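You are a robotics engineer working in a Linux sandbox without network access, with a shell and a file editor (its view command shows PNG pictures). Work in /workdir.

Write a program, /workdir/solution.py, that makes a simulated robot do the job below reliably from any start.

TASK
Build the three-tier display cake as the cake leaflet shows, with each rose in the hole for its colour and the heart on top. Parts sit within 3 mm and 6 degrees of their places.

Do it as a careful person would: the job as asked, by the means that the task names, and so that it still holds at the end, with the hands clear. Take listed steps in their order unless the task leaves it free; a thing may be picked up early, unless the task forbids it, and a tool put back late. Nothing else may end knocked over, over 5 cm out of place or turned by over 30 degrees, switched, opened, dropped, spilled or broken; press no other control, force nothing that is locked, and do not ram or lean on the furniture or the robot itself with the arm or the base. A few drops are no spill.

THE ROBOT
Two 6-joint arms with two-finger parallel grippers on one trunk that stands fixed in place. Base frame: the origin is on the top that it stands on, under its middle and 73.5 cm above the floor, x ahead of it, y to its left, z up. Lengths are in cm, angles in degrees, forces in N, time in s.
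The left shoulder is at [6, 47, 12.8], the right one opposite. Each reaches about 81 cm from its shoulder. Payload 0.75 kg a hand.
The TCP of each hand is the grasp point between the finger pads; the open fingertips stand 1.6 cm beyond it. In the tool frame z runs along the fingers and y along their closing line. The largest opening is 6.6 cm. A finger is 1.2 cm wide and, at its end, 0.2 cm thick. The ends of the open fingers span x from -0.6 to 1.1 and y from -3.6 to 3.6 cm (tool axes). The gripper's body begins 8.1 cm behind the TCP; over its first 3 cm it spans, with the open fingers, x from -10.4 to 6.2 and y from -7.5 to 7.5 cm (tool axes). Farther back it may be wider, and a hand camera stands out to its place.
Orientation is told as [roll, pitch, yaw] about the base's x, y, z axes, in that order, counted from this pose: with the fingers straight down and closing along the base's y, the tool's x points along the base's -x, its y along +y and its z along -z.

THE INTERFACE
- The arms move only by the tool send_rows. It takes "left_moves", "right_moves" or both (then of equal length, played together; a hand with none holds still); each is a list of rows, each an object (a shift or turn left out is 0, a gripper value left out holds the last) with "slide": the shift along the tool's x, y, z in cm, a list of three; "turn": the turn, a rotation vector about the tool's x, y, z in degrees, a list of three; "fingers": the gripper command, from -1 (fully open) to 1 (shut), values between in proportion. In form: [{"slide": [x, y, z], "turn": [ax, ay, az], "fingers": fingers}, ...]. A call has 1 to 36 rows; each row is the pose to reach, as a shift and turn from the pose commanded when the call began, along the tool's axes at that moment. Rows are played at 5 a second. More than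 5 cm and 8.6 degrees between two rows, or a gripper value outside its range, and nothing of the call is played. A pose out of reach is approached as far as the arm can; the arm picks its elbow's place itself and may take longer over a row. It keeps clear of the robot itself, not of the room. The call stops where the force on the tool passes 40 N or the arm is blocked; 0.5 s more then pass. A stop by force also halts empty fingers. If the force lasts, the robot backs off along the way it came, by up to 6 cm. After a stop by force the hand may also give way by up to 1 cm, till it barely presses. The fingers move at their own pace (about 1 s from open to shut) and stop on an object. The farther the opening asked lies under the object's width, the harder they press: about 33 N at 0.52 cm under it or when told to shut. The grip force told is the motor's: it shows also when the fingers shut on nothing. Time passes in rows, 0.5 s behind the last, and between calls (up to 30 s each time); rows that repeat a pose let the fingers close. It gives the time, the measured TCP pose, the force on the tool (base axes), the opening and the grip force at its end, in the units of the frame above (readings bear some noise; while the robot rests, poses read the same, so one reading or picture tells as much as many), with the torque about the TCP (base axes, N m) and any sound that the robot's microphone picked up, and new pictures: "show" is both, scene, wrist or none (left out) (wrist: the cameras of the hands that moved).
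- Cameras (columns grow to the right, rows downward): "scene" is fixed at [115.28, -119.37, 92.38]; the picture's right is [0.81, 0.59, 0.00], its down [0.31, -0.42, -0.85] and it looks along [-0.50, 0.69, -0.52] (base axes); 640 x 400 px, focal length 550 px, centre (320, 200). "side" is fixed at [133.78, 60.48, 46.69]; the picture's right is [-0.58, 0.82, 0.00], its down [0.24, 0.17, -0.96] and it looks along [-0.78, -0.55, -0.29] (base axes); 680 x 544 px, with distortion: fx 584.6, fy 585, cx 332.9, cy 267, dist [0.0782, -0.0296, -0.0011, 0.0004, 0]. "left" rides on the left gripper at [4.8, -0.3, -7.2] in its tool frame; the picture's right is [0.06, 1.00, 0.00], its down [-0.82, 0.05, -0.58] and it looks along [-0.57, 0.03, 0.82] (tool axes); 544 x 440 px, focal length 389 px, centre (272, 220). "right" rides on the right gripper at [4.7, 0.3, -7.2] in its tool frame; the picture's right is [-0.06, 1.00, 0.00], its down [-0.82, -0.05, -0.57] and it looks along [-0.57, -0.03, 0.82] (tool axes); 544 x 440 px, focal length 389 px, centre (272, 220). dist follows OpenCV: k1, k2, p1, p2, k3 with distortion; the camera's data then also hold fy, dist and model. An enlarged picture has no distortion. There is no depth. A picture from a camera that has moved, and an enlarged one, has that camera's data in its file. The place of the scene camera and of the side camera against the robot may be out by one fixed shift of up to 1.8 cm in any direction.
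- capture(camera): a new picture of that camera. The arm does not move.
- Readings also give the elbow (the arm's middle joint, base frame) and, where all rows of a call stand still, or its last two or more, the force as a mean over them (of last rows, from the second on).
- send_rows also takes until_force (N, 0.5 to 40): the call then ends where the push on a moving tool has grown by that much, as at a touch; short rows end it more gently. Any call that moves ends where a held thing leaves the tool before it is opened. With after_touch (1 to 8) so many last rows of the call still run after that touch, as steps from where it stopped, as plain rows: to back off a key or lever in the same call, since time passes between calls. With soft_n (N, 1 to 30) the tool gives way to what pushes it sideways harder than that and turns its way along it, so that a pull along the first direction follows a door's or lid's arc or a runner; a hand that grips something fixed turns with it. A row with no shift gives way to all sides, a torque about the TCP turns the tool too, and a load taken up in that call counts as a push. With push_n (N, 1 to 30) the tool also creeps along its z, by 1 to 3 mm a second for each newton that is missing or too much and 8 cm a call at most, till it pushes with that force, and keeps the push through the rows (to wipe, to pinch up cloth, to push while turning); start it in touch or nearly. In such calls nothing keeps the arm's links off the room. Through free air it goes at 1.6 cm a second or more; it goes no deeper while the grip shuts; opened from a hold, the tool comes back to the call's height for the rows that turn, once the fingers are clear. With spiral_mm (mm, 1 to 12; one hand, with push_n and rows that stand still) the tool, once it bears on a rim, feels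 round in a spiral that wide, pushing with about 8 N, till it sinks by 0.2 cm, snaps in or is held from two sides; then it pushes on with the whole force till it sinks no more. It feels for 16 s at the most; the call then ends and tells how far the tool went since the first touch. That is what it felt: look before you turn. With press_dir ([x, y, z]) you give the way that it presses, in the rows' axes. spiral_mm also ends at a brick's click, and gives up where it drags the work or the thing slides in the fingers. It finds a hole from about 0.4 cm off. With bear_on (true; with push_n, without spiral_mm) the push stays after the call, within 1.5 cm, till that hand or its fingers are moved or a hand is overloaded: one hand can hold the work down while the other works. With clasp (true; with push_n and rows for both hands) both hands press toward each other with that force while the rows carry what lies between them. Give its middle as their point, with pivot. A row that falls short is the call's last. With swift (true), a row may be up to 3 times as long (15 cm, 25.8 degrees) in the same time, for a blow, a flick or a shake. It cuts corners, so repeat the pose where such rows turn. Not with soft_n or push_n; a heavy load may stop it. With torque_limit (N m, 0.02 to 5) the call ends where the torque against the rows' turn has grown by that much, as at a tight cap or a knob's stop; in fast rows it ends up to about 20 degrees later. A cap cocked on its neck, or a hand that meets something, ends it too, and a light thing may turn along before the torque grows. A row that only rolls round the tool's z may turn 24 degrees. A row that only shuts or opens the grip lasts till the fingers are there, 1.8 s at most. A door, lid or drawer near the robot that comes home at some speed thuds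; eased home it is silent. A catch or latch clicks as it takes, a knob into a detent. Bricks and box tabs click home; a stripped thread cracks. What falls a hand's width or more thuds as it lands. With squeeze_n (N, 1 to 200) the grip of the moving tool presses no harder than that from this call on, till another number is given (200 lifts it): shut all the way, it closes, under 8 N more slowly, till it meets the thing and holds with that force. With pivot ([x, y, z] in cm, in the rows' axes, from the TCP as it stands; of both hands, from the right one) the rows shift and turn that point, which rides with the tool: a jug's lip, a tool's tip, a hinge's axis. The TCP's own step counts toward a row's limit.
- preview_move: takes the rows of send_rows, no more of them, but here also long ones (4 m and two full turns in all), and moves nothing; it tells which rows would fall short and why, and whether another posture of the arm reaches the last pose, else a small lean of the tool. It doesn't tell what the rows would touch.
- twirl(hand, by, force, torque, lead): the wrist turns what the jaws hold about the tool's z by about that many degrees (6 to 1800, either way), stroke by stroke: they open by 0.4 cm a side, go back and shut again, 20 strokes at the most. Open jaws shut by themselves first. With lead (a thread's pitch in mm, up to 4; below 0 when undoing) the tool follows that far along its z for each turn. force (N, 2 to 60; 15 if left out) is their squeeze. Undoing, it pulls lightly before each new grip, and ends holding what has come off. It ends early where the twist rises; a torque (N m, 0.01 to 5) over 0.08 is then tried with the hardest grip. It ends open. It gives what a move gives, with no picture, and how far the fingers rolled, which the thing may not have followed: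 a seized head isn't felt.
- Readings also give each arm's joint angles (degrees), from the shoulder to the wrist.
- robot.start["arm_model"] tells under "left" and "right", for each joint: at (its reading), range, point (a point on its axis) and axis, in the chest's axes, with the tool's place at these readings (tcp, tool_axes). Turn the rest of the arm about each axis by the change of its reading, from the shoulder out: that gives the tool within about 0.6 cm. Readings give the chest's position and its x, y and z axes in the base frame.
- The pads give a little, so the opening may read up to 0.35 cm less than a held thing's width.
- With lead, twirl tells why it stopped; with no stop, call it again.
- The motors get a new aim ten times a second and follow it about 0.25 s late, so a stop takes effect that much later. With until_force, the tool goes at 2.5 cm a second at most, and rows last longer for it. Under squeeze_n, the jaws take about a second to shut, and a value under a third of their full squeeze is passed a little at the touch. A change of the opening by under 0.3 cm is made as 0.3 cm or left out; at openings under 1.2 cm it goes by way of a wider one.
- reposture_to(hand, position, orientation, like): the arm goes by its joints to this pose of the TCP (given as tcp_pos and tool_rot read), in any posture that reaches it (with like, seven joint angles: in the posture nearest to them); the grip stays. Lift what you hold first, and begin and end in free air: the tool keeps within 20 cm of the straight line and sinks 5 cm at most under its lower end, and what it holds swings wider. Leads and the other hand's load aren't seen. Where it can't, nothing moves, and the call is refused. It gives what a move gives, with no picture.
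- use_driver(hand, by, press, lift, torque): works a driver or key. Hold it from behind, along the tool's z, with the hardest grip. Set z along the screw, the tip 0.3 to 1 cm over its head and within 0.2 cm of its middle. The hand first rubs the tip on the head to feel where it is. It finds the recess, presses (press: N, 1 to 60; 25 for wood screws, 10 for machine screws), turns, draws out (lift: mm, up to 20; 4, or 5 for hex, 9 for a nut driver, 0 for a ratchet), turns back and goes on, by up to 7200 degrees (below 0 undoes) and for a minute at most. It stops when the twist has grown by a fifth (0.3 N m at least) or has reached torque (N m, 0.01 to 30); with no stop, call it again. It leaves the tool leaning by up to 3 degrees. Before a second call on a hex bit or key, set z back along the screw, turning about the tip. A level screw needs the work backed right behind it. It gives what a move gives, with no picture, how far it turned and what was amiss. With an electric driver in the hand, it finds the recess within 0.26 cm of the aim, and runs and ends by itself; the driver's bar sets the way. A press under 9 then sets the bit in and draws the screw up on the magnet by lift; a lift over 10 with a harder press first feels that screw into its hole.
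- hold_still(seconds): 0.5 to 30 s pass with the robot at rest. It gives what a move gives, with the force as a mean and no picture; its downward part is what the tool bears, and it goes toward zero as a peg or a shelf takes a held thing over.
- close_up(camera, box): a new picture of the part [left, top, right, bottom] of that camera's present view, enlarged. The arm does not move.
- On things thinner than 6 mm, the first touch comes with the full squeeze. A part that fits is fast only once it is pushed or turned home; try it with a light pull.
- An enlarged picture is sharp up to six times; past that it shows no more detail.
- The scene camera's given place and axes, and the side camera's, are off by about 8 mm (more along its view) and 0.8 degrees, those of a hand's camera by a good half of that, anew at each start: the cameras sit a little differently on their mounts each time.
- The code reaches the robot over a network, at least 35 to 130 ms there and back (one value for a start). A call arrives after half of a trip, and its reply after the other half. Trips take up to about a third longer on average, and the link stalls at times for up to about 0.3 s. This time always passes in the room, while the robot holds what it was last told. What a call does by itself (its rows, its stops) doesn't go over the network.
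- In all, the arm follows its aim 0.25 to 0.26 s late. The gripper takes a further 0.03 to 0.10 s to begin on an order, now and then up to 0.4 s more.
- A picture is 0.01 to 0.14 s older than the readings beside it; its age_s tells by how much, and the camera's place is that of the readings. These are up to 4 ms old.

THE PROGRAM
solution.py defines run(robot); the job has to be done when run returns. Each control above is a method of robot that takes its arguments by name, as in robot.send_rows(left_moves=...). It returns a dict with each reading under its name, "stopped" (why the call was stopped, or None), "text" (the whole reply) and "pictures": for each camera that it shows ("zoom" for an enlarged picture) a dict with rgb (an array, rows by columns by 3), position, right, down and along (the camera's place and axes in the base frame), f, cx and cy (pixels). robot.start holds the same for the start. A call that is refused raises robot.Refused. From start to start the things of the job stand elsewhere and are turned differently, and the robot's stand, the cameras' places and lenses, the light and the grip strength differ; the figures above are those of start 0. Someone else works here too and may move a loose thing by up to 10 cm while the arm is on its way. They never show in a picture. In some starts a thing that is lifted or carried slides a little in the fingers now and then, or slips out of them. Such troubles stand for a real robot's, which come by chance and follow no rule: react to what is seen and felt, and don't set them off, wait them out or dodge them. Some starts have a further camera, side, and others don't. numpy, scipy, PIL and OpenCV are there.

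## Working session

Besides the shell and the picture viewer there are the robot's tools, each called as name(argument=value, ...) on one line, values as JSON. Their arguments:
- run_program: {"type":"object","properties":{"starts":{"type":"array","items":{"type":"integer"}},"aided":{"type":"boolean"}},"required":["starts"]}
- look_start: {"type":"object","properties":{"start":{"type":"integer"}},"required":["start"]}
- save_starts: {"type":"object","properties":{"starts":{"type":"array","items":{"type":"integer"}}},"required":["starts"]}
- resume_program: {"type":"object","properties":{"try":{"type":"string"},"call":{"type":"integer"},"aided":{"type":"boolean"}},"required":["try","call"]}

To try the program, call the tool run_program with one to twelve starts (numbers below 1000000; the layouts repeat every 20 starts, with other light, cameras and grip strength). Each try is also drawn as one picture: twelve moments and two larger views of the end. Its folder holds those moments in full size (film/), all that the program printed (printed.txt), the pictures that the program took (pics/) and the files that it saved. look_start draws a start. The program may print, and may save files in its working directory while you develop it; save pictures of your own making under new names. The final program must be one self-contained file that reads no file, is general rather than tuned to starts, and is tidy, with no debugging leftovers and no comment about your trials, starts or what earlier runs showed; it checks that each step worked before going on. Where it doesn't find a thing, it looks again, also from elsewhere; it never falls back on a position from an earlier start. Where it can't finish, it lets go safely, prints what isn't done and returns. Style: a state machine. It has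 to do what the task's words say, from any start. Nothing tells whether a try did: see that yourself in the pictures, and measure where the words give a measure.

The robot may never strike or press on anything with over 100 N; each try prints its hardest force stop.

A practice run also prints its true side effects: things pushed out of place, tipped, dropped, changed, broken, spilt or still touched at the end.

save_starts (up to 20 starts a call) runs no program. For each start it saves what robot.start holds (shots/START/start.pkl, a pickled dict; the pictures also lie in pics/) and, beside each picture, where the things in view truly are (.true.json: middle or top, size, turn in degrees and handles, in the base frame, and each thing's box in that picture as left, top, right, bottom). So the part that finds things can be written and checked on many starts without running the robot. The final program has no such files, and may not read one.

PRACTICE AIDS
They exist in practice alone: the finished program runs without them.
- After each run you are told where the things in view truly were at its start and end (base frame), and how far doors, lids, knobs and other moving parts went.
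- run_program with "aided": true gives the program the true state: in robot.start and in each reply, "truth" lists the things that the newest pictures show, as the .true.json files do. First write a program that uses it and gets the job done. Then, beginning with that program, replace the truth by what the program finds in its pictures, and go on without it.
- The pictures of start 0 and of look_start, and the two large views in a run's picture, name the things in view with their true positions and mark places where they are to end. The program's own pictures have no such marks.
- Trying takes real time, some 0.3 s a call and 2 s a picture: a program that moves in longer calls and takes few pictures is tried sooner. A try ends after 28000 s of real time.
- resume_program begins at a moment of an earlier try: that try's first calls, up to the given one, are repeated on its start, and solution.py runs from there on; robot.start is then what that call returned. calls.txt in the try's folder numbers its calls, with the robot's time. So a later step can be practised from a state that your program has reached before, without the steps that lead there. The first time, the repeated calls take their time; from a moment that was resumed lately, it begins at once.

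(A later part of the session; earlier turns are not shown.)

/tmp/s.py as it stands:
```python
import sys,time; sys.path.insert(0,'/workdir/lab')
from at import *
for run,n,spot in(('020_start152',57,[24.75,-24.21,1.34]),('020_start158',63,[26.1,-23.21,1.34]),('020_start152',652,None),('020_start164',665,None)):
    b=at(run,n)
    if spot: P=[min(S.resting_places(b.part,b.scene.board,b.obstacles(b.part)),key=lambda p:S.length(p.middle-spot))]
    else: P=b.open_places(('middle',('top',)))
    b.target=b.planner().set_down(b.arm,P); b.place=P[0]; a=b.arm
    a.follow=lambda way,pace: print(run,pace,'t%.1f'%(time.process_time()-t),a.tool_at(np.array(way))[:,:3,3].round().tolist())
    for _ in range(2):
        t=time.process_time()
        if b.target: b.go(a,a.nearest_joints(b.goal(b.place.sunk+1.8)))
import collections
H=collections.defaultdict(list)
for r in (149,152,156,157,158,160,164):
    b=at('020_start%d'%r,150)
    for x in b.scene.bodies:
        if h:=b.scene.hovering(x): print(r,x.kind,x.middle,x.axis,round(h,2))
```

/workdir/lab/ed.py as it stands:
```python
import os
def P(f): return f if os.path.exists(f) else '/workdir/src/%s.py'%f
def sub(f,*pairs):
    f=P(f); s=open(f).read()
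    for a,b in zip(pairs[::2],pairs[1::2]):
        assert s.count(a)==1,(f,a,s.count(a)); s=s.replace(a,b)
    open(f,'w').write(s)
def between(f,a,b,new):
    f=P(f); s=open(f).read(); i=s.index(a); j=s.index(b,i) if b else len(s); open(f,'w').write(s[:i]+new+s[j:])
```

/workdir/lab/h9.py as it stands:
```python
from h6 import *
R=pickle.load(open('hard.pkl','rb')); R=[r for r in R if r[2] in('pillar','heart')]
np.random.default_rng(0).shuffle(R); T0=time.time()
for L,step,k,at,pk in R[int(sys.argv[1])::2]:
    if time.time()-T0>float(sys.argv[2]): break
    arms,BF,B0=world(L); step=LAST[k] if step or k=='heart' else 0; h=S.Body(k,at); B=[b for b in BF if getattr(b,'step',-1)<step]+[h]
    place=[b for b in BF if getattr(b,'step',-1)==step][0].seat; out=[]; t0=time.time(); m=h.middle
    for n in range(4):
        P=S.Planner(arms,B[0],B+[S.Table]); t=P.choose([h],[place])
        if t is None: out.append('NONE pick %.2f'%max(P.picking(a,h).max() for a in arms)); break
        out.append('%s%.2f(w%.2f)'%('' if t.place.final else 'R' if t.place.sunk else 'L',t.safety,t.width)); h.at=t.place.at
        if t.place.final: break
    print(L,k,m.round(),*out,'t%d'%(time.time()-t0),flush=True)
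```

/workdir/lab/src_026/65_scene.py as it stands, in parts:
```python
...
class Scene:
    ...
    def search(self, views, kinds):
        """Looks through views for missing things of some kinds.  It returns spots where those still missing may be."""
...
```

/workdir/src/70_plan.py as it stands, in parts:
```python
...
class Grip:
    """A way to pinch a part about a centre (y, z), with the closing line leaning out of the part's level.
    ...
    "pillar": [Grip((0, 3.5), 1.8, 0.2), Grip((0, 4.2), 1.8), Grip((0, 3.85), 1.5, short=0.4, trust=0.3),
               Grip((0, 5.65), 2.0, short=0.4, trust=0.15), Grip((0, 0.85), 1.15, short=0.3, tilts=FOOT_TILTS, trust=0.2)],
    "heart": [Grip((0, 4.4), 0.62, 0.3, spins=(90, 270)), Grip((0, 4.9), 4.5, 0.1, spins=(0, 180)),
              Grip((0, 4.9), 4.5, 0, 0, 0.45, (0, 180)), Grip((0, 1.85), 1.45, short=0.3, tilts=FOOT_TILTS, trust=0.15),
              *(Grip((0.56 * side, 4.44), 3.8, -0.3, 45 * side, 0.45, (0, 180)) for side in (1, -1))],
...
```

run_program(starts=[330,320,333,335], aided=true)

```text
start 330: the program ran to its end; ended at 589 s after 445 calls; force stops 0; side effects: none; picture: runs/029_start330/film.png
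truly, at the start (base frame, cm): bottom tier middle [53.4, 0.2, 4.1], turned -17.0 degrees; pillar middle [33.5, -21.7, 1.4], turned -89.0 degrees; pillar middle [30.2, -31.0, 1.0], turned -93.0 degrees; pillar middle [42.8, -41.7, 1.0], turned -179.0 degrees; pillar middle [50.8, -36.1, 3.3], turned 0.0 degrees; pillar middle [51.4, -17.4, 3.3], turned -16.0 degrees; red rose middle [66.7, -23.7, 3.0], turned -101.0 degrees; red rose middle [56.8, -32.5, 2.3], turned 77.0 degrees; middle tier middle [43.5, 22.5, 4.9], turned 90.0 degrees; red rose middle [44.0, 41.1, 1.8], turned 74.0 degrees; pink rose middle [50.2, -21.9, 2.3], turned -61.0 degrees; pink rose middle [66.6, -28.7, 3.0], turned 172.0 degrees; pillar middle [65.3, -17.2, 4.5], turned -138.0 degrees; pink rose middle [44.8, 36.2, 3.0], turned -70.0 degrees; yellow rose middle [69.8, -9.4, 1.8], turned 148.0 degrees; yellow rose middle [39.8, -11.8, 3.0], turned -98.0 degrees
truly, at the end (base frame, cm): bottom tier middle [53.4, 0.2, 4.1], turned -17.0 degrees; pillar middle [54.2, 2.9, 17.6], turned 166.0 degrees; pillar middle [50.5, -0.5, 17.6], turned -140.0 degrees; pillar middle [55.3, -1.9, 17.6], turned -55.0 degrees; pillar middle [54.7, 4.6, 8.5], turned 21.0 degrees; pillar middle [48.9, -0.8, 8.5], turned -14.0 degrees; red rose middle [66.7, -23.7, 3.0], turned -101.0 degrees; red rose middle [56.8, -32.5, 2.3], turned 77.0 degrees; middle tier middle [53.3, 0.2, 14.7], turned 103.0 degrees; red rose middle [44.0, 41.1, 1.8], turned 74.0 degrees; pink rose middle [50.2, -21.9, 2.3], turned -61.0 degrees; pink rose middle [66.6, -28.7, 3.0], turned 172.0 degrees; pillar middle [56.5, -3.2, 8.5], turned -119.0 degrees; pink rose middle [44.8, 36.2, 3.0], turned -70.0 degrees; yellow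 rose middle [69.8, -9.4, 1.8], turned 148.0 degrees; yellow rose middle [39.8, -11.8, 3.0], turned -98.0 degrees
seated 8 visits {'survey': 5, 'approach': 13, 'recover': 0} calls 445 cpu 111 MB 391

start 320: the program ran to its end; ended at 458 s after 317 calls; force stops 0; side effects: none; picture: runs/029_start320/film.png
truly, at the start (base frame, cm): bottom tier middle [47.0, -0.9, 4.1], turned 69.0 degrees; pillar middle [46.7, -30.8, 3.6], turned -113.0 degrees; pillar middle [57.9, -20.6, 3.0], turned -26.0 degrees; pillar middle [45.2, -41.9, 1.0], turned 5.0 degrees; pillar middle [46.4, -26.6, 3.3], turned -16.0 degrees; pillar middle [52.2, -23.6, 4.5], turned 88.0 degrees; red rose middle [62.5, -24.6, 3.0], turned -82.0 degrees; red rose middle [50.7, -36.1, 1.8], turned -91.0 degrees; middle tier middle [38.5, 22.5, 4.9], turned 90.0 degrees; red rose middle [56.1, 24.4, 3.0], turned -63.0 degrees; pink rose middle [51.8, -32.1, 2.3], turned -61.0 degrees; pink rose middle [30.2, -25.4, 1.8], turned 66.0 degrees; pillar middle [62.8, -16.6, 2.2], turned -129.0 degrees; pink rose middle [64.9, 11.4, 1.8], turned -11.0 degrees; yellow rose middle [46.3, -18.6, 3.0], turned -103.0 degrees; yellow rose middle [57.4, -27.9, 3.0], turned -76.0 degrees
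truly, at the end (base frame, cm): bottom tier middle [47.0, -0.9, 4.1], turned 69.0 degrees; pillar middle [47.7, -5.5, 8.5], turned -157.0 degrees; pillar middle [57.9, -20.5, 2.9], turned -25.0 degrees; pillar middle [49.2, 0.9, 17.6], turned 86.0 degrees; pillar middle [50.6, 2.0, 8.5], turned 71.0 degrees; pillar middle [42.7, 0.8, 8.5], turned 166.0 degrees; red rose middle [62.5, -24.6, 3.0], turned -82.0 degrees; red rose middle [50.7, -36.1, 1.8], turned -91.0 degrees; middle tier middle [46.9, -0.9, 14.7], turned -171.0 degrees; red rose middle [56.1, 24.4, 3.0], turned -63.0 degrees; pink rose middle [51.8, -32.1, 2.4], turned -60.0 degrees; pink rose middle [30.2, -25.4, 1.8], turned 66.0 degrees; pillar middle [47.3, -3.8, 17.6], turned -161.0 degrees; pink rose middle [64.9, 11.4, 1.8], turned -11.0 degrees; yellow rose middle [46.3, -18.6, 3.0], turned -103.0 degrees; yellow rose middle [57.4, -27.9, 3.0], turned -76.0 degrees
seated 6 visits {'survey': 5, 'approach': 10, 'recover': 0} calls 317 cpu 110 MB 401

start 333: the program ran to its end; ended at 711 s after 500 calls; force stops 0; side effects: none; picture: runs/029_start333/film.png
truly, at the start (base frame, cm): bottom tier middle [42.5, -2.5, 4.1], turned 90.0 degrees; pillar middle [57.5, -3.6, 4.5], turned 23.0 degrees; pillar middle [46.4, -21.7, 4.5], turned 145.0 degrees; pillar middle [62.1, -23.3, 2.2], turned -90.0 degrees; pillar middle [41.9, -50.6, 1.0], turned -84.0 degrees; pillar middle [60.5, -33.0, 4.5], turned 39.0 degrees; red rose middle [38.8, -23.9, 2.6], turned 161.0 degrees; red rose middle [52.2, -28.7, 3.0], turned -144.0 degrees; middle tier middle [38.5, 18.3, 4.9], turned 80.0 degrees; red rose middle [58.7, 9.3, 3.0], turned 65.0 degrees; pink rose middle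 [33.0, -25.3, 3.0], turned 148.0 degrees; pink rose middle [61.7, -1.9, 3.0], turned 168.0 degrees; pillar middle [51.5, -19.1, 4.5], turned 28.0 degrees; pink rose middle [63.2, -10.7, 3.0], turned -70.0 degrees; yellow rose middle [41.8, -19.0, 3.0], turned 122.0 degrees; yellow rose middle [57.9, -9.3, 3.0], turned -98.0 degrees
truly, at the end (base frame, cm): bottom tier middle [42.5, -2.5, 4.1], turned 90.0 degrees; pillar middle [44.1, -5.0, 17.6], turned 47.0 degrees; pillar middle [37.9, -2.5, 8.5], turned 167.0 degrees; pillar middle [44.0, 0.0, 17.6], turned 97.0 degrees; pillar middle [39.7, -2.5, 17.6], turned 51.0 degrees; pillar middle [44.8, -6.5, 8.5], turned 93.0 degrees; red rose middle [38.8, -23.9, 2.6], turned 161.0 degrees; red rose middle [52.2, -28.7, 3.0], turned -144.0 degrees; middle tier middle [42.6, -2.5, 14.7], turned -150.0 degrees; red rose middle [58.7, 9.3, 3.0], turned 65.0 degrees; pink rose middle [33.0, -25.3, 3.0], turned 148.0 degrees; pink rose middle [61.7, -1.9, 3.0], turned 168.0 degrees; pillar middle [44.9, 1.5, 8.5], turned 27.0 degrees; pink rose middle [63.2, -10.7, 3.0], turned -70.0 degrees; yellow rose middle [41.8, -19.0, 3.0], turned 122.0 degrees; yellow rose middle [57.9, -9.3, 3.0], turned -98.0 degrees
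seated 9 visits {'survey': 1, 'approach': 15, 'recover': 0} calls 500 cpu 124 MB 404

start 335: the program ran to its end; ended at 800 s after 626 calls; force stops 0; side effects: none; picture: runs/029_start335/film.png
truly, at the start (base frame, cm): bottom tier middle [53.3, -4.6, 4.1], turned -50.0 degrees; pillar middle [33.6, -9.9, 4.5], turned 141.0 degrees; pillar middle [31.6, -29.2, 3.3], turned 171.0 degrees; pillar middle [33.7, -20.3, 4.5], turned 67.0 degrees; pillar middle [30.1, -36.5, 1.4], turned 137.0 degrees; pillar middle [48.5, -37.8, 4.5], turned -71.0 degrees; red rose middle [54.2, -40.4, 1.8], turned -44.0 degrees; red rose middle [62.3, -30.9, 3.0], turned 104.0 degrees; middle tier middle [40.2, 18.0, 4.9], turned 90.0 degrees; red rose middle [64.0, 33.0, 3.0], turned -111.0 degrees; pink rose middle [63.1, -25.9, 3.0], turned 18.0 degrees; pink rose middle [63.0, -38.8, 3.0], turned -80.0 degrees; pillar middle [34.7, -3.5, 4.5], turned 51.0 degrees; pink rose middle [61.6, 28.0, 3.0], turned -130.0 degrees; yellow rose middle [46.8, -32.8, 2.3], turned -92.0 degrees; yellow rose middle [52.8, -34.9, 3.0], turned 14.0 degrees
truly, at the end (base frame, cm): bottom tier middle [53.3, -4.6, 4.1], turned -50.0 degrees; pillar middle [54.2, -9.2, 8.5], turned 106.0 degrees; pillar middle [50.7, -3.7, 17.6], turned -161.0 degrees; pillar middle [56.9, -1.7, 8.5], turned 7.0 degrees; pillar middle [53.9, -7.6, 17.6], turned -74.0 degrees; pillar middle [49.0, -3.1, 8.5], turned -3.0 degrees; red rose middle [54.2, -40.4, 1.8], turned -44.0 degrees; red rose middle [62.3, -30.9, 3.0], turned 104.0 degrees; middle tier middle [53.4, -4.7, 14.7], turned -50.0 degrees; red rose middle [64.0, 33.0, 3.0], turned -111.0 degrees; pink rose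 middle [63.1, -25.9, 3.0], turned 18.0 degrees; pink rose middle [63.0, -38.8, 3.0], turned -80.0 degrees; pillar middle [55.7, -2.8, 17.6], turned 12.0 degrees; pink rose middle [61.6, 28.0, 3.0], turned -130.0 degrees; yellow rose middle [46.8, -32.8, 2.3], turned -92.0 degrees; yellow rose middle [52.8, -34.9, 3.0], turned 14.0 degrees
seated 9 visits {'survey': 3, 'approach': 15, 'recover': 2} calls 626 cpu 128 MB 388
```

```bash
cd /workdir/lab; cat > wk.py <<'E'
import sys,re
for r in sys.argv[1:]:
    print('==',r); on=False
    for l in open(f'/workdir/runs/{r}/trace.txt'):
        l=re.sub(r' +',' ',l.rstrip()); l=re.sub(r' cpu\d+','',l)
        if '] approach' in l:
            on=l.split()[-1] in('1.5','1.1','1.4','2.0')
            if on: print(re.sub(r'tool z.*->','->',l)[:150])
            continue
        if on and ('in hand' in l): print('    ',l[l.index('look'):l.index(']')+1],l[l.index('| part'):])
        elif on and not l.startswith(' look') and not re.search(r'\] (take|lift|choose|carry|watch|align|insert|release|withdraw)|takes a|MISSED',l): print('    ',l[:140])
E
python3 wk.py 029_start330 029_start320 029_start333 029_start335
```

```text
== 029_start330
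[157 t219] approach pillar [ 30.28 -32.04 0.97] axis [-1. 0.06 0. ] -> [ 27.26 -30.6 1. ] safety 0.40 w 1.1
[162 t231] approach pillar [ 30.27 -32.04 0.97] axis [-1. 0.06 0. ] -> [ 27.26 -30.6 1. ] safety 0.40 w 1.1
     look [172, 173] | part a 0.72 d[-0.08 0.01 -0.18] 1 | in hand [ 0.12 -0. 0.01 0.02 0.94 0.2 ] w 1.05
[188 t265] approach pillar [ 30.58 -30.95 0.97] axis [ 1. -0.01 0. ] -> [ 28.88 -33.42 1. ] safety 0.40 w 1.1
     look [199, 200] | part a 0.75 d[ 0.01 0.06 -0. ] 1 | in hand [ 0.08 -0. 0.02 0.02 -0.43 0.46] w 1.05
[284 t385] approach pillar [ 42.82 -42.83 0.99] axis [ 0.01 -1. -0.01] -> [55.38 -2.9 14.31] safety 0.60 w 1.5
[289 t395] approach pillar [ 42.82 -42.83 1.01] axis [ 0.01 -1. 0. ] -> [55.37 -2.9 14.31] safety 0.60 w 1.5
     look [301, 302] | part a 0.82 d[ 0.03 -0.01 0.02] 1 | in hand [ 0.02 -0.01 -0.05 -0.14 0.57 0.26] w 1.40
     The pillar sits in its place.
[322 t434] approach pillar [ 33.51 -22.87 1.36] axis [-0.99 -0.05 -0.15] -> [54.24 2.01 14.32] safety 0.18 w 2.0
[327 t444] approach pillar [ 33.51 -22.87 1.37] axis [-0.99 -0.05 -0.15] -> [54.24 2. 14.32] safety 0.17 w 2.0
     look [338, 339] | part a 0.81 d[-0.03 -0.11 0.05] 2 | in hand [-0.06 -0.01 0.05 -0.36 1.79 0.92] w 1.86
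     The pillar sits in its place.
== 029_start320
[117 t171] approach pillar [ 48.32 -31.07 3.64] axis [0.98 0. 0.21] -> [49.28 -5.72 5.22] safety 0.30 w 2.0
[121 t184] approach pillar [ 48.31 -31.07 3.65] axis [0.98 0. 0.21] -> [49.28 -5.72 5.22] safety 0.30 w 2.0
     look [132, 133] | part a 0.87 d[ 0.03 -0.06 0.03] 0 | in hand [-0.11 -0.01 0.35 0.37 -0.4 -0.27] w 1.88
     The pillar sits in its place.
[155 t230] approach pillar [ 64.56 -16.89 2.13] axis [-0.78 0.63 -0.01] -> [ 23.82 -31.76 1. ] safety 0.15 w 1.1
[160 t243] approach pillar [ 64.43 -16.83 2.23] axis [-0.78 0.63 -0. ] -> [ 23.82 -31.76 1. ] safety 0.17 w 1.1
     look [176, 177] | part a 0.80 d[-0.06 0.01 0.08] 0 | in hand [ 0.03 0. 0. -0.03 0.41 0.2 ] w 1.03
[260 t376] approach pillar [ 46.84 -42.15 1. ] axis [ 0.09 -1. -0. ] -> [50.76 0.65 14.33] safety 0.30 w 2.0
[265 t387] approach pillar [ 46.8 -42.12 0.95] axis [ 0.08 -1. -0. ] -> [50.76 0.65 14.33] safety 0.30 w 2.0
     look [276, 277] | part a 0.75 d[0.11 0.03 0. ] 1 | in hand [-0.02 -0.01 0.07 -0.85 0.34 1.19] w 1.88
     The pillar sits in its place.
     The pillar has to be found anew.
     [296 t426] survey
     Not found: nothing
     [302 t435] survey
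     Not found: nothing
     The pillar has to be found anew.
     [306 t440] survey
     Not found: nothing
     [312 t448] survey
     Not found: nothing
     [316 t454] finish
     Not in place: 1 x top tier, 1 x pillar, 3 x red rose, 3 x pink rose, 3 x yellow rose, 1 x heart
== 029_start333
[46 t85] approach heart [63.63 27.87 1.9 ] axis [ 0.16 -0.98 -0.11] -> [42.78 31.85 2.27] safety 0.25 w 1.4
[51 t98] approach heart [63.63 27.88 1.91] axis [ 0.17 -0.98 -0.11] -> [43.88 32.95 2.27] safety 0.27 w 1.4
     look [63, 64] | part a 0.58 d[-0.1 0.02 0.03] 3 | in hand [-0.16 0.01 -0.22 -2.2 -0.07 -2.21] w 1.42
[180 t269] approach pillar [ 43.8 -49.78 1.05] axis [0.99 0.12 0.01] -> [ 57.02 -11.85 2.2 ] safety 0.40 w 1.1
[184 t277] approach pillar [ 43.82 -49.82 1.01] axis [ 1. 0.09 -0. ] -> [ 57.02 -11.85 2.2 ] safety 0.40 w 1.1
     look [196, 197] | part a 0.80 d[0.05 0.01 0.04] 0 | in hand [ 0.04 -0. 0.09 0.04 0.08 -0.47] w 1.04
[339 t491] approach pillar [ 63.97 -22.55 2.14] axis [-1. 0.02 0.01] -> [ 37.9 -35.17 1.4 ] safety 0.60 w 1.5
[344 t501] approach pillar [ 64.01 -22.47 2.2 ] axis [-1. 0. 0.] -> [ 37.9 -35.17 1.4 ] safety 0.60 w 1.5
     look [354, 355] | part a 0.90 d[0.02 0.03 0.04] 0 | in hand [-0.26 -0.01 0.06 0.33 -0.34 -0.19] w 1.39
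== 029_start335
[266 t368] approach pillar [ 30.72 -36.65 1.36] axis [-0.99 -0.03 -0.17] -> [54.37 -7.48 14.35] safety 0.30 w 2.0
[271 t378] approach pillar [ 30.72 -36.66 1.35] axis [-0.99 -0.03 -0.17] -> [54.37 -7.48 14.35] safety 0.30 w 2.0
     look [283, 284] | part a 0.85 d[-0.03 -0.02 0.02] 1 | in hand [ 0.03 -0.01 -0.08 0.1 0.82 0.68] w 1.86
     The pillar sits in its place.
[419 t557] approach heart [61.54 21.98 1.89] axis [ 0.97 0.22 -0.1 ] -> [53.88 -4.63 25.09] safety 0.28 w 1.4
[424 t568] approach heart [61.45 21.98 1.91] axis [ 0.97 0.2 -0.11] -> [53.85 -4.64 25.09] safety 0.27 w 1.4
      STOP 437 stopped in row 4 (left hand): the held thing left the tool; the commanded pose is now the measured one
     In state lift: the left arm: stopped in row 4 (left hand): the held thing left the tool; the commanded pose is now the measured one
     [437 t583] recover
     The heart has to be found anew.
     [443 t588] survey
     Not found: nothing
[449 t596] approach heart [61.46 21.96 1.94] axis [ 0.98 0.19 -0.1 ] -> [53.87 -4.62 25.09] safety 0.25 w 1.4
[453 t601] approach heart [61.45 21.94 1.91] axis [ 0.98 0.19 -0.11] -> [53.84 -4.65 25.09] safety 0.27 w 1.4
     look [469, 470] | part a 0.48 d[-0.17 0.1 0.05] 4 | in hand [-0.2 -0.01 -0.44 -0.31 -0.08 3.47] w 1.42
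     The heart doesn't go in.
     The heart doesn't go in.
     The heart doesn't go in.
     The heart doesn't go in.
```

```bash
cd /workdir/lab; tail -4 ../runs/029_start330/trace.txt | cut -c1-150; python3 - <<'E'
from ed import *
sub('70_plan','Grip((0, 1.85), 1.45, short=0.3, tilts=FOOT_TILTS, trust=0.15)','Grip((0, 0.85), 0.56, short=0.2, tilts=FOOT_TILTS, trust=0.15)',
'Grip((0, 5.65), 2.0, short=0.4, trust=0.15), Grip((0, 0.85), 1.15, short=0.3, tilts=FOOT_TILTS, trust=0.2)','Grip((0, 5.65), 2.0, short=0.4, trust=0.3), Grip((0, 0.85), 1.15, short=0.3, tilts=FOOT_TILTS, trust=0.3)')
sub('h9.py',"in('pillar','heart')]","in sys.argv[3:]]")
E
python3 h9.py 0 200 heart > /tmp/pa.txt & python3 h9.py 1 200 heart > /tmp/pb.txt; wait; cat /tmp/pa.txt /tmp/pb.txt | grep -v NONE | head -12; cat /tmp/pa.txt /tmp/pb.txt | wc -l;  cat /tmp/pa.txt /tmp/pb.txt | grep -c NONE
```

```text
Not found: nothing
[444 t585 cpu111] choose RESUME 444
[444 t585 cpu111] finish
Not in place: 3 x red rose, 3 x pink rose, 3 x yellow rose, 1 x heart
8 heart [58.  8.  2.] L0.25(w0.56) 1.42(w4.50) t1
19 heart [58.  1.  2.] L0.11(w0.56) 1.29(w4.50) t5
18 heart [59.  3.  2.] L0.20(w0.56) 1.15(w4.50) t1
4 heart [58.  1.  2.] L0.20(w0.56) 1.21(w4.50) t2
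4 heart [58. -1.  2.] L0.16(w0.56) 1.21(w4.50) t2
19 heart [66.  2.  2.] L0.17(w0.56) 1.21(w4.50) t4
18 heart [64.  6.  2.] L0.18(w0.56) 1.21(w4.50) t2
4 heart [69. -2.  1.] L0.03(w0.56) L1.20(w4.50) 1.21(w4.50) t8
18 heart [60.  1.  2.] L0.02(w0.56) 1.29(w4.50) t3
10 heart [74. 20.  1.] L0.23(w0.56) 0.71(w3.80) t11
19 heart [59. -1.  2.] L0.07(w0.56) 1.21(w4.50) t9
4 heart [70.  4.  1.] L0.03(w0.56) 1.15(w4.50) t2
63
33
```

```bash
cd /workdir; cat src/60_arm.py src/62_router.py
```

```text
# ---------------------------------------------------------------------------------------------- the arms

FRICTION_LAG = np.array([0.30, 0.62, 0.40, 0.15, 0.17, 0.30])  # how far each joint trails its aim when it moves
LEAST_STEP = np.array([0.3, 0.4, 0.35, 0.3, 0.3, 0.4])  # a joint that breaks loose jumps about so far
LANDING_SPREAD = np.array([0.12, 0.17, 0.15, 0.12, 0.12, 0.15])
MOST_SAG = np.array([0.6, 1.0, 1.0, 0.8, 0.8, 0.8])  # how far an aim may be corrected; more would lean on something
SAG_LEARNING = np.array([0.5, 0.55, 0.35, 0.2, 0.4, 0.2])  # the share of a miss that is likely to come again
JOINT_SETS = np.array(list(itertools.product((False, True), repeat=6)))[1:]


class Interrupted(Exception):
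    """A move ended early, or what was to be done can't go on as planned."""


class Arm:
    """One arm.  `q` are the joints as read, `aim` the joints as commanded, `hand` is where the tool truly is."""

    def __init__(self, robot, side):
        self.robot, self.side, self.shoulder = robot, side, SHOULDERS[side]
        self.signs = np.array([-1, 1, 1, -1, 1, -1] if side == "left" else [1] * 6)  # of the joints' readings
        self.calibration, self.correction = Calibration(self.shoulder), np.eye(4)
        self.hand, self.held = Thing(np.eye(4)), None
        self.note(robot.start)
        self.mount = inverse(links(self.shoulder, self.q)[2]) @ camera_pose(robot.start["pictures"][side])
        self.extra_sag, self.opening_asked = np.zeros(6), FULL_OPENING
        self.aim, self.aim_known = self.q - self.sag(self.q), False

    def note(self, reply):
        rot = Rotation.from_euler("xyz", reply[self.side + "_tool_rot"], degrees=True).as_matrix() @ FINGERS_DOWN
        self.q = joints_for(self.shoulder, pose(reply[self.side + "_tcp_pos"], rot))
        self.is_twisted = np.abs(np.delete(reply[self.side + "_joint angles"], 2) * self.signs - self.q).max() > 6
        self.opening = reply[self.side + "_gripper_width"]
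        self.hand.at = self.tool_at(self.q)
        return reply

    def believe(self, hand):
        """Takes the hand's present pose and doubt as given, also for the poses near it."""
        self.correction = hand.at @ inverse(self.calibration.links(self.q)[2])
        self.hand.at, self.hand.doubt = hand.at, hand.doubt

    def picture(self):
        return self.robot.capture(camera=self.side)["pictures"][self.side]

    def is_shut(self):
        return self.opening < 0.15

    def is_laden(self):
        return self.held is not None and self.held.kind in TIER_TOP

    def tool_at(self, q):
        return self.correction @ self.calibration.links(q)[2]

    def joints_for(self, tool):
        return self.calibration.joints_for(inverse(self.correction) @ tool)

    def nearest_joints(self, tool, least_bend=13):
        """The joints for a pose of the tool, or for the nearest one that the arm can take."""
        return np.clip(self.calibration.joints_for(inverse(self.correction) @ tool, least_bend), JOINT_LOW - 2, JOINT_HIGH + 1)

    def reaches(self, tool):
        return length(self.tool_at(self.nearest_joints(tool))[:3, 3] - tool[:3, 3]) < 0.2

    def balls(self, q, opening):
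        """Balls that cover the hand (without its fingers) and the forearm at sets of joints."""
        elbow, wrist, tool = self.calibration.links(q)
        along = wrist[..., None, :] + (elbow - wrist)[..., None, :] * np.linspace(0.15, 1, 7)[:, None]
        forearm = np.concatenate([along, np.full(along.shape[:-1] + (1,), 3.8)], -1)
        return np.concatenate([moved_balls(tool, palm_balls(opening)), forearm], -2)

    def fingers(self):
        """The kinds of the two fingers and their poses in the tool's axes."""
        return [(kind, pose([0, side * self.opening / 2, 0])) for kind, side in (("finger+", 1), ("finger-", -1))]

    def bodies(self):
        """The arm as it stands now."""
        upper_arm = np.linspace([*self.shoulder, 5], [*self.calibration.links(self.q)[0], 5], 6)
        return [Cloud(np.vstack([self.balls(self.q, self.opening), upper_arm]))] + [
            Body(kind, self.hand.at @ at) for kind, at in self.fingers()]

    def gaps(self, q, bodies, enough):
        """The least gap of the arm, and of what it holds, to the bodies at each set of joints."""
        tools, opening = self.tool_at(q), max(self.opening, self.opening_asked)
        balls = [self.balls(q, opening), moved_balls(tools, finger_balls(opening)[::3])]
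        if self.held:
            balls.append(moved_balls(tools @ self.held.offset, body_balls(self.held.kind)))
        return clearance(np.concatenate(balls, -2), [body for body in bodies if body is not self.held], enough)

    def sag(self, q):
        """How far the joints give under the weight of the arm and its load."""
        upper, fore = np.sin(np.radians([q[1] + ELBOW_BEND, q[1] + q[2]]))
        out, sideways, _ = spin(2, -q[0]) @ links(self.shoulder, q)[2][:3, 2]
        return np.array([0, 0.6 + upper - 0.2 * out, 0.55 + 0.3 * out, -0.55 * sideways * fore, 0.05, 0]) + self.extra_sag

    def guess_aim(self, reply):
        """A stop changes the pose that rows are counted from, for both arms."""
        self.note(reply)
        self.aim, self.aim_known = self.q - self.sag(self.q), False

    def take_known_aim(self, q):
        """Goes to a posture by the joints, which also tells what pose later rows are counted from."""
        tool = links(self.shoulder, q)[2]
        orientation = Rotation.from_matrix(tool[:3, :3] @ FINGERS_DOWN).as_euler("xyz", degrees=True)
        like = np.insert(q * self.signs, 2, 0)
        self.note(self.robot.reposture_to(hand=self.side, position=tool[:3, 3].tolist(), orientation=orientation.tolist(),
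                                          like=like.tolist()))
        self.aim, self.aim_known, self.extra_sag = q, True, np.zeros(6)

    def send(self, aims, pace=1.0, rest=1, **options):
        """Plays joint aims as rows; a pace under 1 makes the rows shorter."""
        rows = []
        for start, end in zip([self.aim] + list(aims), aims):
            tools = links(self.shoulder, np.linspace(start, end, 9))[2]
            way = length(np.diff(tools[:, :3, 3], axis=0)).max() * 8 / 4.2
            swing = length(steps_between(tools[:-1], tools[1:])[:, 3:]).max() * 8 / 8.0
            count = int(max(way, swing, np.abs(end - start).max() / 12) / pace) + 1
            rows += list(np.linspace(start, end, count + 1)[1:])
        rows += [rows[-1]] * rest
        while rows:
            now, rows = rows[:22], rows[22:]
            steps = inverse(links(self.shoulder, self.aim)[2]) @ links(self.shoulder, now)[2]
            fingers = float(np.clip(1 - 2 * self.opening_asked / FULL_OPENING, -1, 1))
            moves = [{"slide": s[:3, 3].tolist(), "turn": turn_of(s[:3, :3]).tolist(), "fingers": fingers} for s in steps]
            reply = self.note(self.robot.send_rows(**{self.side + "_moves": moves}, **options))
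            self.aim = now[-1]
            if reply["stopped"] or self.is_twisted:
                self.aim_known = False
                raise Interrupted(f"the {self.side} arm: {reply['stopped'] or 'it has taken another posture'}")

    def follow(self, path, pace=1.0, in_touch=False):
        """Moves through joint angles, aiming ahead for weight and friction, and learns from where it lands."""
        aims = []
        self.extra_sag *= 1 - min(np.abs(path[-1] - self.q).max() / 60, 0.5)
        for start, end in zip([self.q] + list(path), path):
            moving = np.clip((end - start) / 0.15, -1, 1)
            aims += [q - self.sag(q) + FRICTION_LAG * moving for q in (start, end)]
        self.send(aims, pace)
        if not in_touch:
            self.extra_sag = np.clip(self.extra_sag + SAG_LEARNING * np.abs(moving) * (self.q - end), -MOST_SAG, MOST_SAG)

    def slide(self, shift, pace=0.5, in_touch=False):
        """Moves the tool straight, without turning it."""
        tools = [raised(self.hand.at, shift * share) for share in np.linspace(0, 1, int(length(shift) / 2.5) + 2)[1:]]
        self.follow(self.nearest_joints(np.array(tools)), pace, in_touch)

    def fine_step(self, goal, point, tolerance):
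        """Joints that bring a point of the tool nearest to its goal when as few joints as needed break loose.

        The tolerance is a covariance of the step.  It also returns the present error in units of the tolerance.
        """
        wanted = self.nearest_joints(goal) - self.q
        tools = self.tool_at(self.q + wanted / 2 + np.vstack([np.zeros(6), 0.01 * np.eye(6)])) @ pose(point)
        rates = np.linalg.solve(np.linalg.cholesky(tolerance), steps_between(tools[[0] * 6], tools[1:]).T / 0.01)
        error, options = rates @ wanted, []
        for chosen in JOINT_SETS:
            step = np.linalg.solve((rates * chosen).T @ (rates * chosen) + 0.3 * np.eye(6), (rates * chosen).T @ error + 0.3 * wanted)
            step = np.sign(step) * np.maximum(np.abs(step), LEAST_STEP) * chosen
            options.append((((error - rates @ step) ** 2).sum() + ((rates * chosen * LANDING_SPREAD) ** 2).sum(), step))
        return self.q + min(options, key=lambda option: option[0])[1], length(error)

    def settle(self, goal, point, tolerance, tries=10):
        """Corrects the tool's pose till it is within the tolerance; returns the error left, in units of it."""
        miss = np.zeros(3)
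        for attempt in range(tries + 1):
            q, error = self.fine_step(goal, point, tolerance)
            if error < 1 + 0.1 * attempt or attempt == tries:
                return error
            before, miss = miss, apply(self.tool_at(self.nearest_joints(goal)), point) - apply(self.hand.at, point)
            if attempt > 2 and before @ miss > 0.8 ** 2:
                raise Interrupted(f"something holds the {self.side} hand up")
            self.follow([q], 0.3)

    def press(self, goal, point, tolerance, tries):
        """Like settle, where the tool may touch something: it only insists on the height, and not for long."""
        sag = self.extra_sag.copy()
        for _ in range(tries):
            self.follow([self.fine_step(goal, point, tolerance)[0]], 0.15)
            if (apply(self.hand.at, point) - apply(goal, point))[2] < 0.25:
                break
        self.extra_sag = sag

    def set_fingers(self, opening, **options):
        self.opening_asked = min(opening, FULL_OPENING)
        self.send([self.aim], rest=6, **options)

# ---------------------------------------------------------------------------------------------- free ways

LIFTS = ((3, 0), (6, 0), (6, 3), (10, 2), (15, 5), (21, 8), (28, 12))  # shifts up and toward the shoulder
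JOINT_SWEEP = np.array([1, 1, 0.8, 0.4, 0.4, 0.25])  # about how far the hand moves for a degree of each joint


class Router:
    """Finds joint angles that lead an arm to a goal with a margin to the bodies.  Near the ends the margin is less."""

    def __init__(self, arm, goal, bodies, margin):
        self.arm, self.bodies, self.margin, ends = arm, bodies, margin, np.array([arm.q, goal])
        self.ends, self.end_places, self.end_gaps = ends, arm.tool_at(ends)[:, :3, 3], arm.gaps(ends, bodies, margin)

    def is_free(self, start, end):
        arm, q = self.arm, np.linspace(start, end, int(np.abs((end - start) * JOINT_SWEEP).max() / 1.5) + 3)
        tools = arm.tool_at(q)
        if arm.is_laden() and angle_between((tools @ arm.held.offset)[:, :3, 2], UP).max() > 25:
            return False
        needed = (self.end_gaps - 0.15 + 0.3 * length(tools[:, None, :3, 3] - self.end_places)).min(1)
        return (arm.gaps(q, self.bodies, self.margin) >= np.minimum(needed, self.margin - 0.01)).all()

    def lifted(self, q):
        """Free ways from one of the ends, among them those that lift the tool."""
        tool, inward = self.arm.tool_at(q), -heading(q[0])
        options = self.arm.joints_for(np.array([raised(tool, rise * UP + back * inward) for rise, back in LIFTS]))
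        return [[q]] + [[q, option] for option in options if spare_travel(option) > 0 and self.is_free(q, option)]

    def plain_way(self):
        """The straight way, or else the shortest that leads over what is between; None if there is none."""
        if self.is_free(*self.ends):
            return [self.ends[1]]
        pairs = list(itertools.product(*map(self.lifted, self.ends)))
        ways = [a + b[::-1] for a, b in pairs]
        ways += [a + [(a[-1] + b[-1]) / 2 - [0, up, 0, 0, 0, 0]] + b[::-1] for a, b in pairs for up in (10, 25)]
        ways.sort(key=lambda way: np.abs(np.diff(way, axis=0)).max(1).sum())
        return next((way[1:] for way in ways if all(map(self.is_free, way[::-1], way[-2::-1]))), None)

    def winding_way(self):
        """A way found by growing a tree of random free steps from each end till they meet, or None."""
        arm, trees = self.arm, [self.lifted(q) for q in self.ends]

        def nearest(tree, q):
            return min(tree, key=lambda way: length((way[-1] - q) * JOINT_SWEEP))

        for step in range(400):
            aim = self.ends[0] + RANDOM.random() * (self.ends[1] - self.ends[0])
            aim = np.clip(aim + RANDOM.normal([0, -12, 0, 0, 0, 0], [15, 15, 20, 25, 25, 25]), JOINT_LOW, JOINT_HIGH)
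            way = nearest(trees[step % 2], aim)
            q = way[-1] + (aim - way[-1]) * min(1, RANDOM.uniform(4, 20) / length((aim - way[-1]) * JOINT_SWEEP))
            if arm.is_laden():
                tool = arm.tool_at(q)
                q = arm.nearest_joints(pose(tool[:3, 3], turn_onto((tool @ arm.held.offset)[:3, 2], UP) @ tool[:3, :3]))
            if spare_travel(q) > 0 and self.is_free(way[-1], q):
                trees[step % 2].append(way + [q])
                there, back = (nearest(tree, q) for tree in trees)
                if self.is_free(there[-1], back[-1]):
                    return self.shortened(there + back[::-1])
        return None

    def shortened(self, way):
        kept = [0]
        while kept[-1] < len(way) - 1:
            onward = range(len(way) - 1, kept[-1] + 1, -1)
            kept.append(next((i for i in onward if self.is_free(way[kept[-1]], way[i])), kept[-1] + 1))
        return [way[i] for i in kept[1:]]
```

```bash
cd /workdir/lab; cat mv.py calls.py see.py | head -40; sed -n '/^\[48 /,/^\[98 /p' ../runs/028_start322/trace.txt | sed 's/  */ /g' | cut -c1-190 | head -60
```

```text
from lib import *
from see import rundir
run=rundir(sys.argv[1]); M=pickle.load(open(run+'/moves.pkl','rb'))
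for m in M:
    if int(sys.argv[2])<=m['n']<=int(sys.argv[3]): print(m['n'],m['state'],'q',m['q'].round(1),'step',(m['end']-m['q0']).round(1),'err',(m['q']-m['end']).round(1),'q-aim',(m['q']-m['aim']).round(1),'off',m['off'][:3])
# usage: calls.py run n0 n1  : commanded vs measured
from lib import *
from see import rundir
run=rundir(sys.argv[1]); L=pickle.load(open(run+'/log.pkl','rb')); n0,n1=int(sys.argv[2]),int(sys.argv[3])
for d in L:
    if n0<=d['n']<=n1 and 'time_s' in d and d['call'] not in('capture','close_up'):
        a=d['args']; side=a.get('hand') or ('left' if 'left_moves' in a else 'right' if 'right_moves' in a else None)
        if not side: continue
        q=np.delete(d[side+'_joint angles'],2)
        print(d['n'],'t%.0f'%d['time_s'],d['call'][:4],side[0],'rows',len(a.get(side+'_moves',[])),'tcp',np.array(d[side+'_tcp_pos']),'q',q.round(1),'aim',d['aim'].round(1) if 'aim' in d else '','F',np.round(d[side+'_ft_force']),'w',d[side+'_gripper_width'],d['stopped'] or '',[k for k in d if k not in L[1] and k not in('truth',)] or '')
# usage: see.py run n1 n2 ... [k=zoom] [cols=] [net=1] [raw=1]
from lib import *
def files(run):
    L=pickle.load(open(run+'/log.pkl','rb')); fs=[f for f in sorted(glob.glob(run+'/pics/*.png'),key=lambda f:int(os.path.basename(f).split('_')[0])) if not os.path.basename(f).startswith('000')]
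    ns=[(d['n'],c) for d in L if d['n']>0 for c in d['pictures']]
    fs=fs[len(fs)-len(ns):] if len(fs)>len(ns) else fs
    assert all(f.endswith(c+'.png') for f,(n,c) in zip(fs,ns)),(len(fs),len(ns))
    return {n:f for f,(n,c) in zip(fs,ns)}
def view_of(k,f):
    v=load(f); v.at=k['at']; v.riders=k['riders']; v.obstacles=[S.Cloud(c) for c in k['clouds']]+[S.Body(*x) for x in k['fingers']]
    B=[S.Body(x[0],x[1]) for x in k['bodies']]
    for b,x in zip(B,k['bodies']): b.key,b.state=x[2],x[3]
    return v,B
PAL=np.array([[60,60,60],[120,80,160],[150,150,90],[0,0,0],[255,255,255],[255,150,200],[200,200,100],[0,120,0],[0,255,0],[0,90,90],[150,0,0],[160,80,110],[140,140,0],[0,200,255],[0,100,255],[0,255,200],[255,0,0],[255,120,180],[255,255,0],[0,160,60],[255,0,255],[255,140,0],[40,40,140],[190,170,140]],np.uint8)
def netpic(v): return cv2.resize((v.chances@PAL).astype(np.uint8),None,fx=2,fy=2)
def rundir(r): return r if '/' in r else sorted(glob.glob('/workdir/runs/%s*'%r))[-1]
if __name__=='__main__':
    run=rundir(sys.argv[1]); o=dict(a.split('=') for a in sys.argv[2:] if '=' in a); F=files(run); K={k['n']:k for k in pickle.load(open(run+'/looks.pkl','rb'))}; ims=[]
    for n in [int(a) for a in sys.argv[2:] if '=' not in a]:
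        if n in K: v,B=view_of(K[n],F[n])
        else: v,B=load(F[n]),[]
        k=float(o.get('k',1)); crop=eval(o['crop']) if 'crop' in o else None
        if 'raw' in o: v.riders=[]; v.obstacles=[]; B=[]
        ims.append(overlay(v,B,k,crop,str(n),spacing=float(o.get('sp',4))))
        if 'net' in o:
[48 t92 cpu38] choose RESUME 48
The right arm takes a pink rose to a better spot.
[48 t92 cpu46] approach pink [66.95 -3.57 2.98] axis [-0. 0.01 1. ] tool z [ 0.57 0.71 -0.42] y [-0.34 0.67 0.66] -> [40.42 -9.18 2.29] safety 0.11 w 2.6
 look [50, 51] r fit 0.59 hand 0.03/0.0 | part a 0.73 d[ 0. -0. -0.01] 0
[51 t102 cpu47] take
 look [53, 54] r fit 0.56 hand 0.02/0.0 | part a 0.66 d[0. 0.02 0.01] 0
 MISSED 55 [ 0.55 -0.67 0.07 0.06 -0.25 -0.56] q [ 31.81 66.14 38.63 62.63 18.09 -18.12] err [-0.66 0.12 -0.25 0.36 0.01 -0.49] extra [-0.31 -0.17 0.12 0.12 -0.11 -0.12]
 MISSED 56 [ 0.51 -0.71 -0.01 -0.14 0.06 -0.7 ] q [ 31.85 66.17 38.5 61.01 18.11 -16.61] err [-0.63 0.03 -0.12 -0.88 0.03 0.85] extra [-0.6 -0.17 0.11 -0.06 -0.11 0.05]
 MISSED 57 [ 0.53 -0.65 0.21 0.14 -0.59 -0.48] q [ 31.87 66.09 38.59 62.65 17.94 -18.56] err [-0.64 -0.09 0.08 1.63 -0.17 -1.95] extra [-0.6 -0.17 0.11 -0.06 -0.11 0.05]
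In state take: something holds the right hand up
[58 t111 cpu48] recover
 look [60, 61] r fit 0.69 hand 0.02/0.0 | part a 0.74 d[ 0.01 0. -0.02] 0
[62 t115 cpu48] choose RESUME 62
The right arm takes a pink rose to a better spot.
[62 t115 cpu57] approach pink [66.96 -3.56 2.97] axis [-0. 0.01 1. ] tool z [ 0.57 0.71 -0.42] y [-0.34 0.67 0.66] -> [ 45.34 -17.61 2.29] safety 0.12 w 2.6
 look [64, 65] r fit 0.61 hand 0.05/0.0 | part a 0.73 d[-0. 0.02 0.01] 0
[65 t125 cpu58] take
 look [67, 68] r fit 0.59 hand 0.03/0.0 | part a 0.68 d[-0. 0. 0.] 0
[74 t137 cpu58] lift
 MISSED 75 [-0.11 0.03 -0.99 -0.36 0.84 0.4 ] q [ 31.47 63.85 36.54 54.9 24.05 -10.84] err [-0.05 0.89 -0.37 -0.06 0.6 0.11] extra [-0.44 -0.19 -0.04 0.01 -0.14 -0.05]
 MISSED 76 [-0.16 0.07 -0.89 -0.25 0.67 0.12] q [ 31.55 63.69 36.79 55.3 23.62 -11.13] err [ 0.08 0.54 0.25 0.4 0. -0.29] extra [-0.43 0.11 -0.04 0.01 -0.14 -0.05]
 look [78, 79] r fit 0.52 hand 0.04/0.0 | part a 0.56 d[ 0.03 -0.05 -0. ] 1 | in hand [ 0.25 -0.02 0.18 0.21 -1.53 -0.63] w 2.34
[79 t142 cpu59] choose
[79 t142 cpu59] carry
[81 t150 cpu59] watch
 look [82, 83] r fit 0.72 hand 0.03/0.2 | part a 0.63 d[0.19 0.22 0.05] 4 | to target [0.12 0.29 2.15] tilt 4.4
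[83 t150 cpu59] align
 look [86, 87] r fit 0.70 hand 0.04/0.1 | part a 0.66 d[0. 0.02 0.06] 1 | to target [-0.05 0.08 0.53] tilt 1.7
[87 t153 cpu59] insert
 look [89, 90] r fit 0.67 hand 0.02/0.1 | part a 0.66 d[ 0.01 -0.02 0.02] 0 | to target [0.09 0.06 0.08] tilt 1.7
[90 t154 cpu60] release
[91 t157 cpu60] withdraw
The pink rose has to be found anew.
 look [93, 94] r fit 0.85 hand 0.03/0.1
[94 t160 cpu61] choose
[94 t160 cpu61] survey
 look [95]
 look [97] r fit 0.72 hand 0.03/0.1
 look [99] r fit 0.78 hand 0.03/0.1
Not found: nothing
[100 t168 cpu63] choose RESUME 100
The right arm takes a pillar to the cake.
[100 t168 cpu66] approach pillar [ 65.74 -21.54 4.51] axis [-0. -0. 1.] tool z [ 0.71 -0.29 -0.64] y [0.38 0.93 0. ] -> [54.25 3.91 5.25] safety 2.00 w 1.8
 look [102, 103] r fit 0.87 hand 0.06/0.1 | part a 0.90 d[-0.01 -0.02 -0.02] 0
[103 t175 cpu67] take
 look [105, 106] r fit 0.86 hand 0.04/0.1 | part a 0.89 d[0. 0. 0.] 0
[112 t188 cpu67] lift
 look [115, 116] r fit 0.86 hand 0.02/0.0 | part a 0.87 d[-0.03 0.02 0.02] 0 | in hand [-0.18 -0. -0.1 0.01 0.57 -0.01] w 1.41
[116 t191 cpu68] choose
[116 t191 cpu68] carry
[117 t196 cpu68] watch
 look [118, 119] r fit 0.75 hand 0.05/0.2 | part a 0.80 d[ 0.02 0.04 -0.03] 0 | to target [-0.06 0.12 3.34] tilt 0.2
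[119 t196 cpu68] align
 look [121, 122] r fit 0.78 hand 0.05/0.1 | part a 0.84 d[ 0.01 -0. 0.01] 0 | to target [0.01 0.03 2.17] tilt 0.3
[122 t197 cpu69] insert
 look [124, 125] r fit 0.76 hand 0.04/0.1 | part a 0.84 d[0.01 0.02 0.02] 0 | to target [-0.02 -0.02 0.93] tilt 0.5
 look [128, 129] r fit 0.64 hand 0.05/0.1 | part a 0.72 d[ 0.03 0.03 -0.04] 1 | to target [-0. -0.01 0.02] tilt 1.0
[129 t202 cpu69] release
[130 t205 cpu69] withdraw
 look [132, 133] r fit 0.69 hand 0.05/0.1 | part a 0.73 d[ 0.01 -0.02 0.02] 1 | to place [ 0.01 -0.01 0.02] tilt 0.2
```

```bash
cd /workdir && ls && cat mk.sh && wc -l src/*.py && ls runs 2>/dev/null | tail -5
```

```text
ba1.pkl
ba1.py
ba2.pkl
ba2.py
ba3.py
ba4.py
cams.py
data
em1.py
em2.py
exp
lab
mk.sh
mont.py
net
pics
runs
shots
solution.py
src
src_old_a
start0
tab.py
tab2.py
unwarp.py
v
#!/bin/bash
# mk.sh final | mk.sh [seated transfers]
cd /workdir
if [ "$1" = final ]; then cat src/*.py > solution.py; else
( cat src/*.py; echo "LIMIT=dict(seated=${1:-99},transfers=${2:-60},trust=${3:-0},noroses=${4:-0},wall=${WALL:-3900}); STATE_NAMES='prepare survey choose approach take lift carry align insert release withdraw recover verify finish nudge watch lower'.split()"; cat exp/dev.py ) > solution.py; fi
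python3 -c "import ast;ast.parse(open('solution.py').read())"
   136 src/00_head.py
   232 src/10_shapes.py
    95 src/20_kit.py
    44 src/25_net.py
   238 src/30_views.py
   157 src/40_search.py
   121 src/50_reach.py
    56 src/55_calibration.py
   184 src/60_arm.py
    66 src/62_router.py
   276 src/65_scene.py
   389 src/70_plan.py
   374 src/80_build.py
  3687 src/99_weights.py
  6055 total
028_start323
029_start320
029_start330
029_start333
029_start335
```

```bash
cd /workdir && ./mk.sh final && md5sum solution.py && ls -la solution.py && grep -n -i -E "truth|debug|open\(|np\.load|pickle|imwrite|LIMIT\b|weak|start [0-9]|trial|layout" solution.py | grep -v '^[0-9]*:\s*"' | cut -c1-160 | head -30; python3 -m pyflakes solution.py 2>/dev/null | head
```

```text
d7671b05e490b8de239992216d9c26d6  solution.py
-rw-r--r-- 1 agent agent 569566 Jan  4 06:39 solution.py
876:        trials = []
880:            trials.append((agreement(outlines), len(trials), body))
881:        return max(trials)[2]
1427:        view, told, trials = self.zoom(USUAL_BOARD[:3, 3], 42), self.camera.at, []
1433:            trials.append((agreement(outlines), len(trials), view.at, board.at))
1434:            if trials[-1][0] > 0.5:
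1436:        fit, _, view.at, self.board.at = max(trials)
1491:        trials = [(max(merit() + 0.15, 0.4), -1, body.at, body.doubt)]
1498:            trials.append((merit(), len(trials), body.at, body.doubt))
1499:        body.at, body.doubt = max(trials)[2:]
1639:        tilt_limit = 14 if self.kind in ROSES else 5
1641:        return length(apply(at, middle) - middle) < 0.27 and angle_between(at[:3, 2], UP) < tilt_limit and abs(turned) < 6
1716:    trust: float = 1  # scales the safety, so that a weak hold is used only where there is no room for a better one
```

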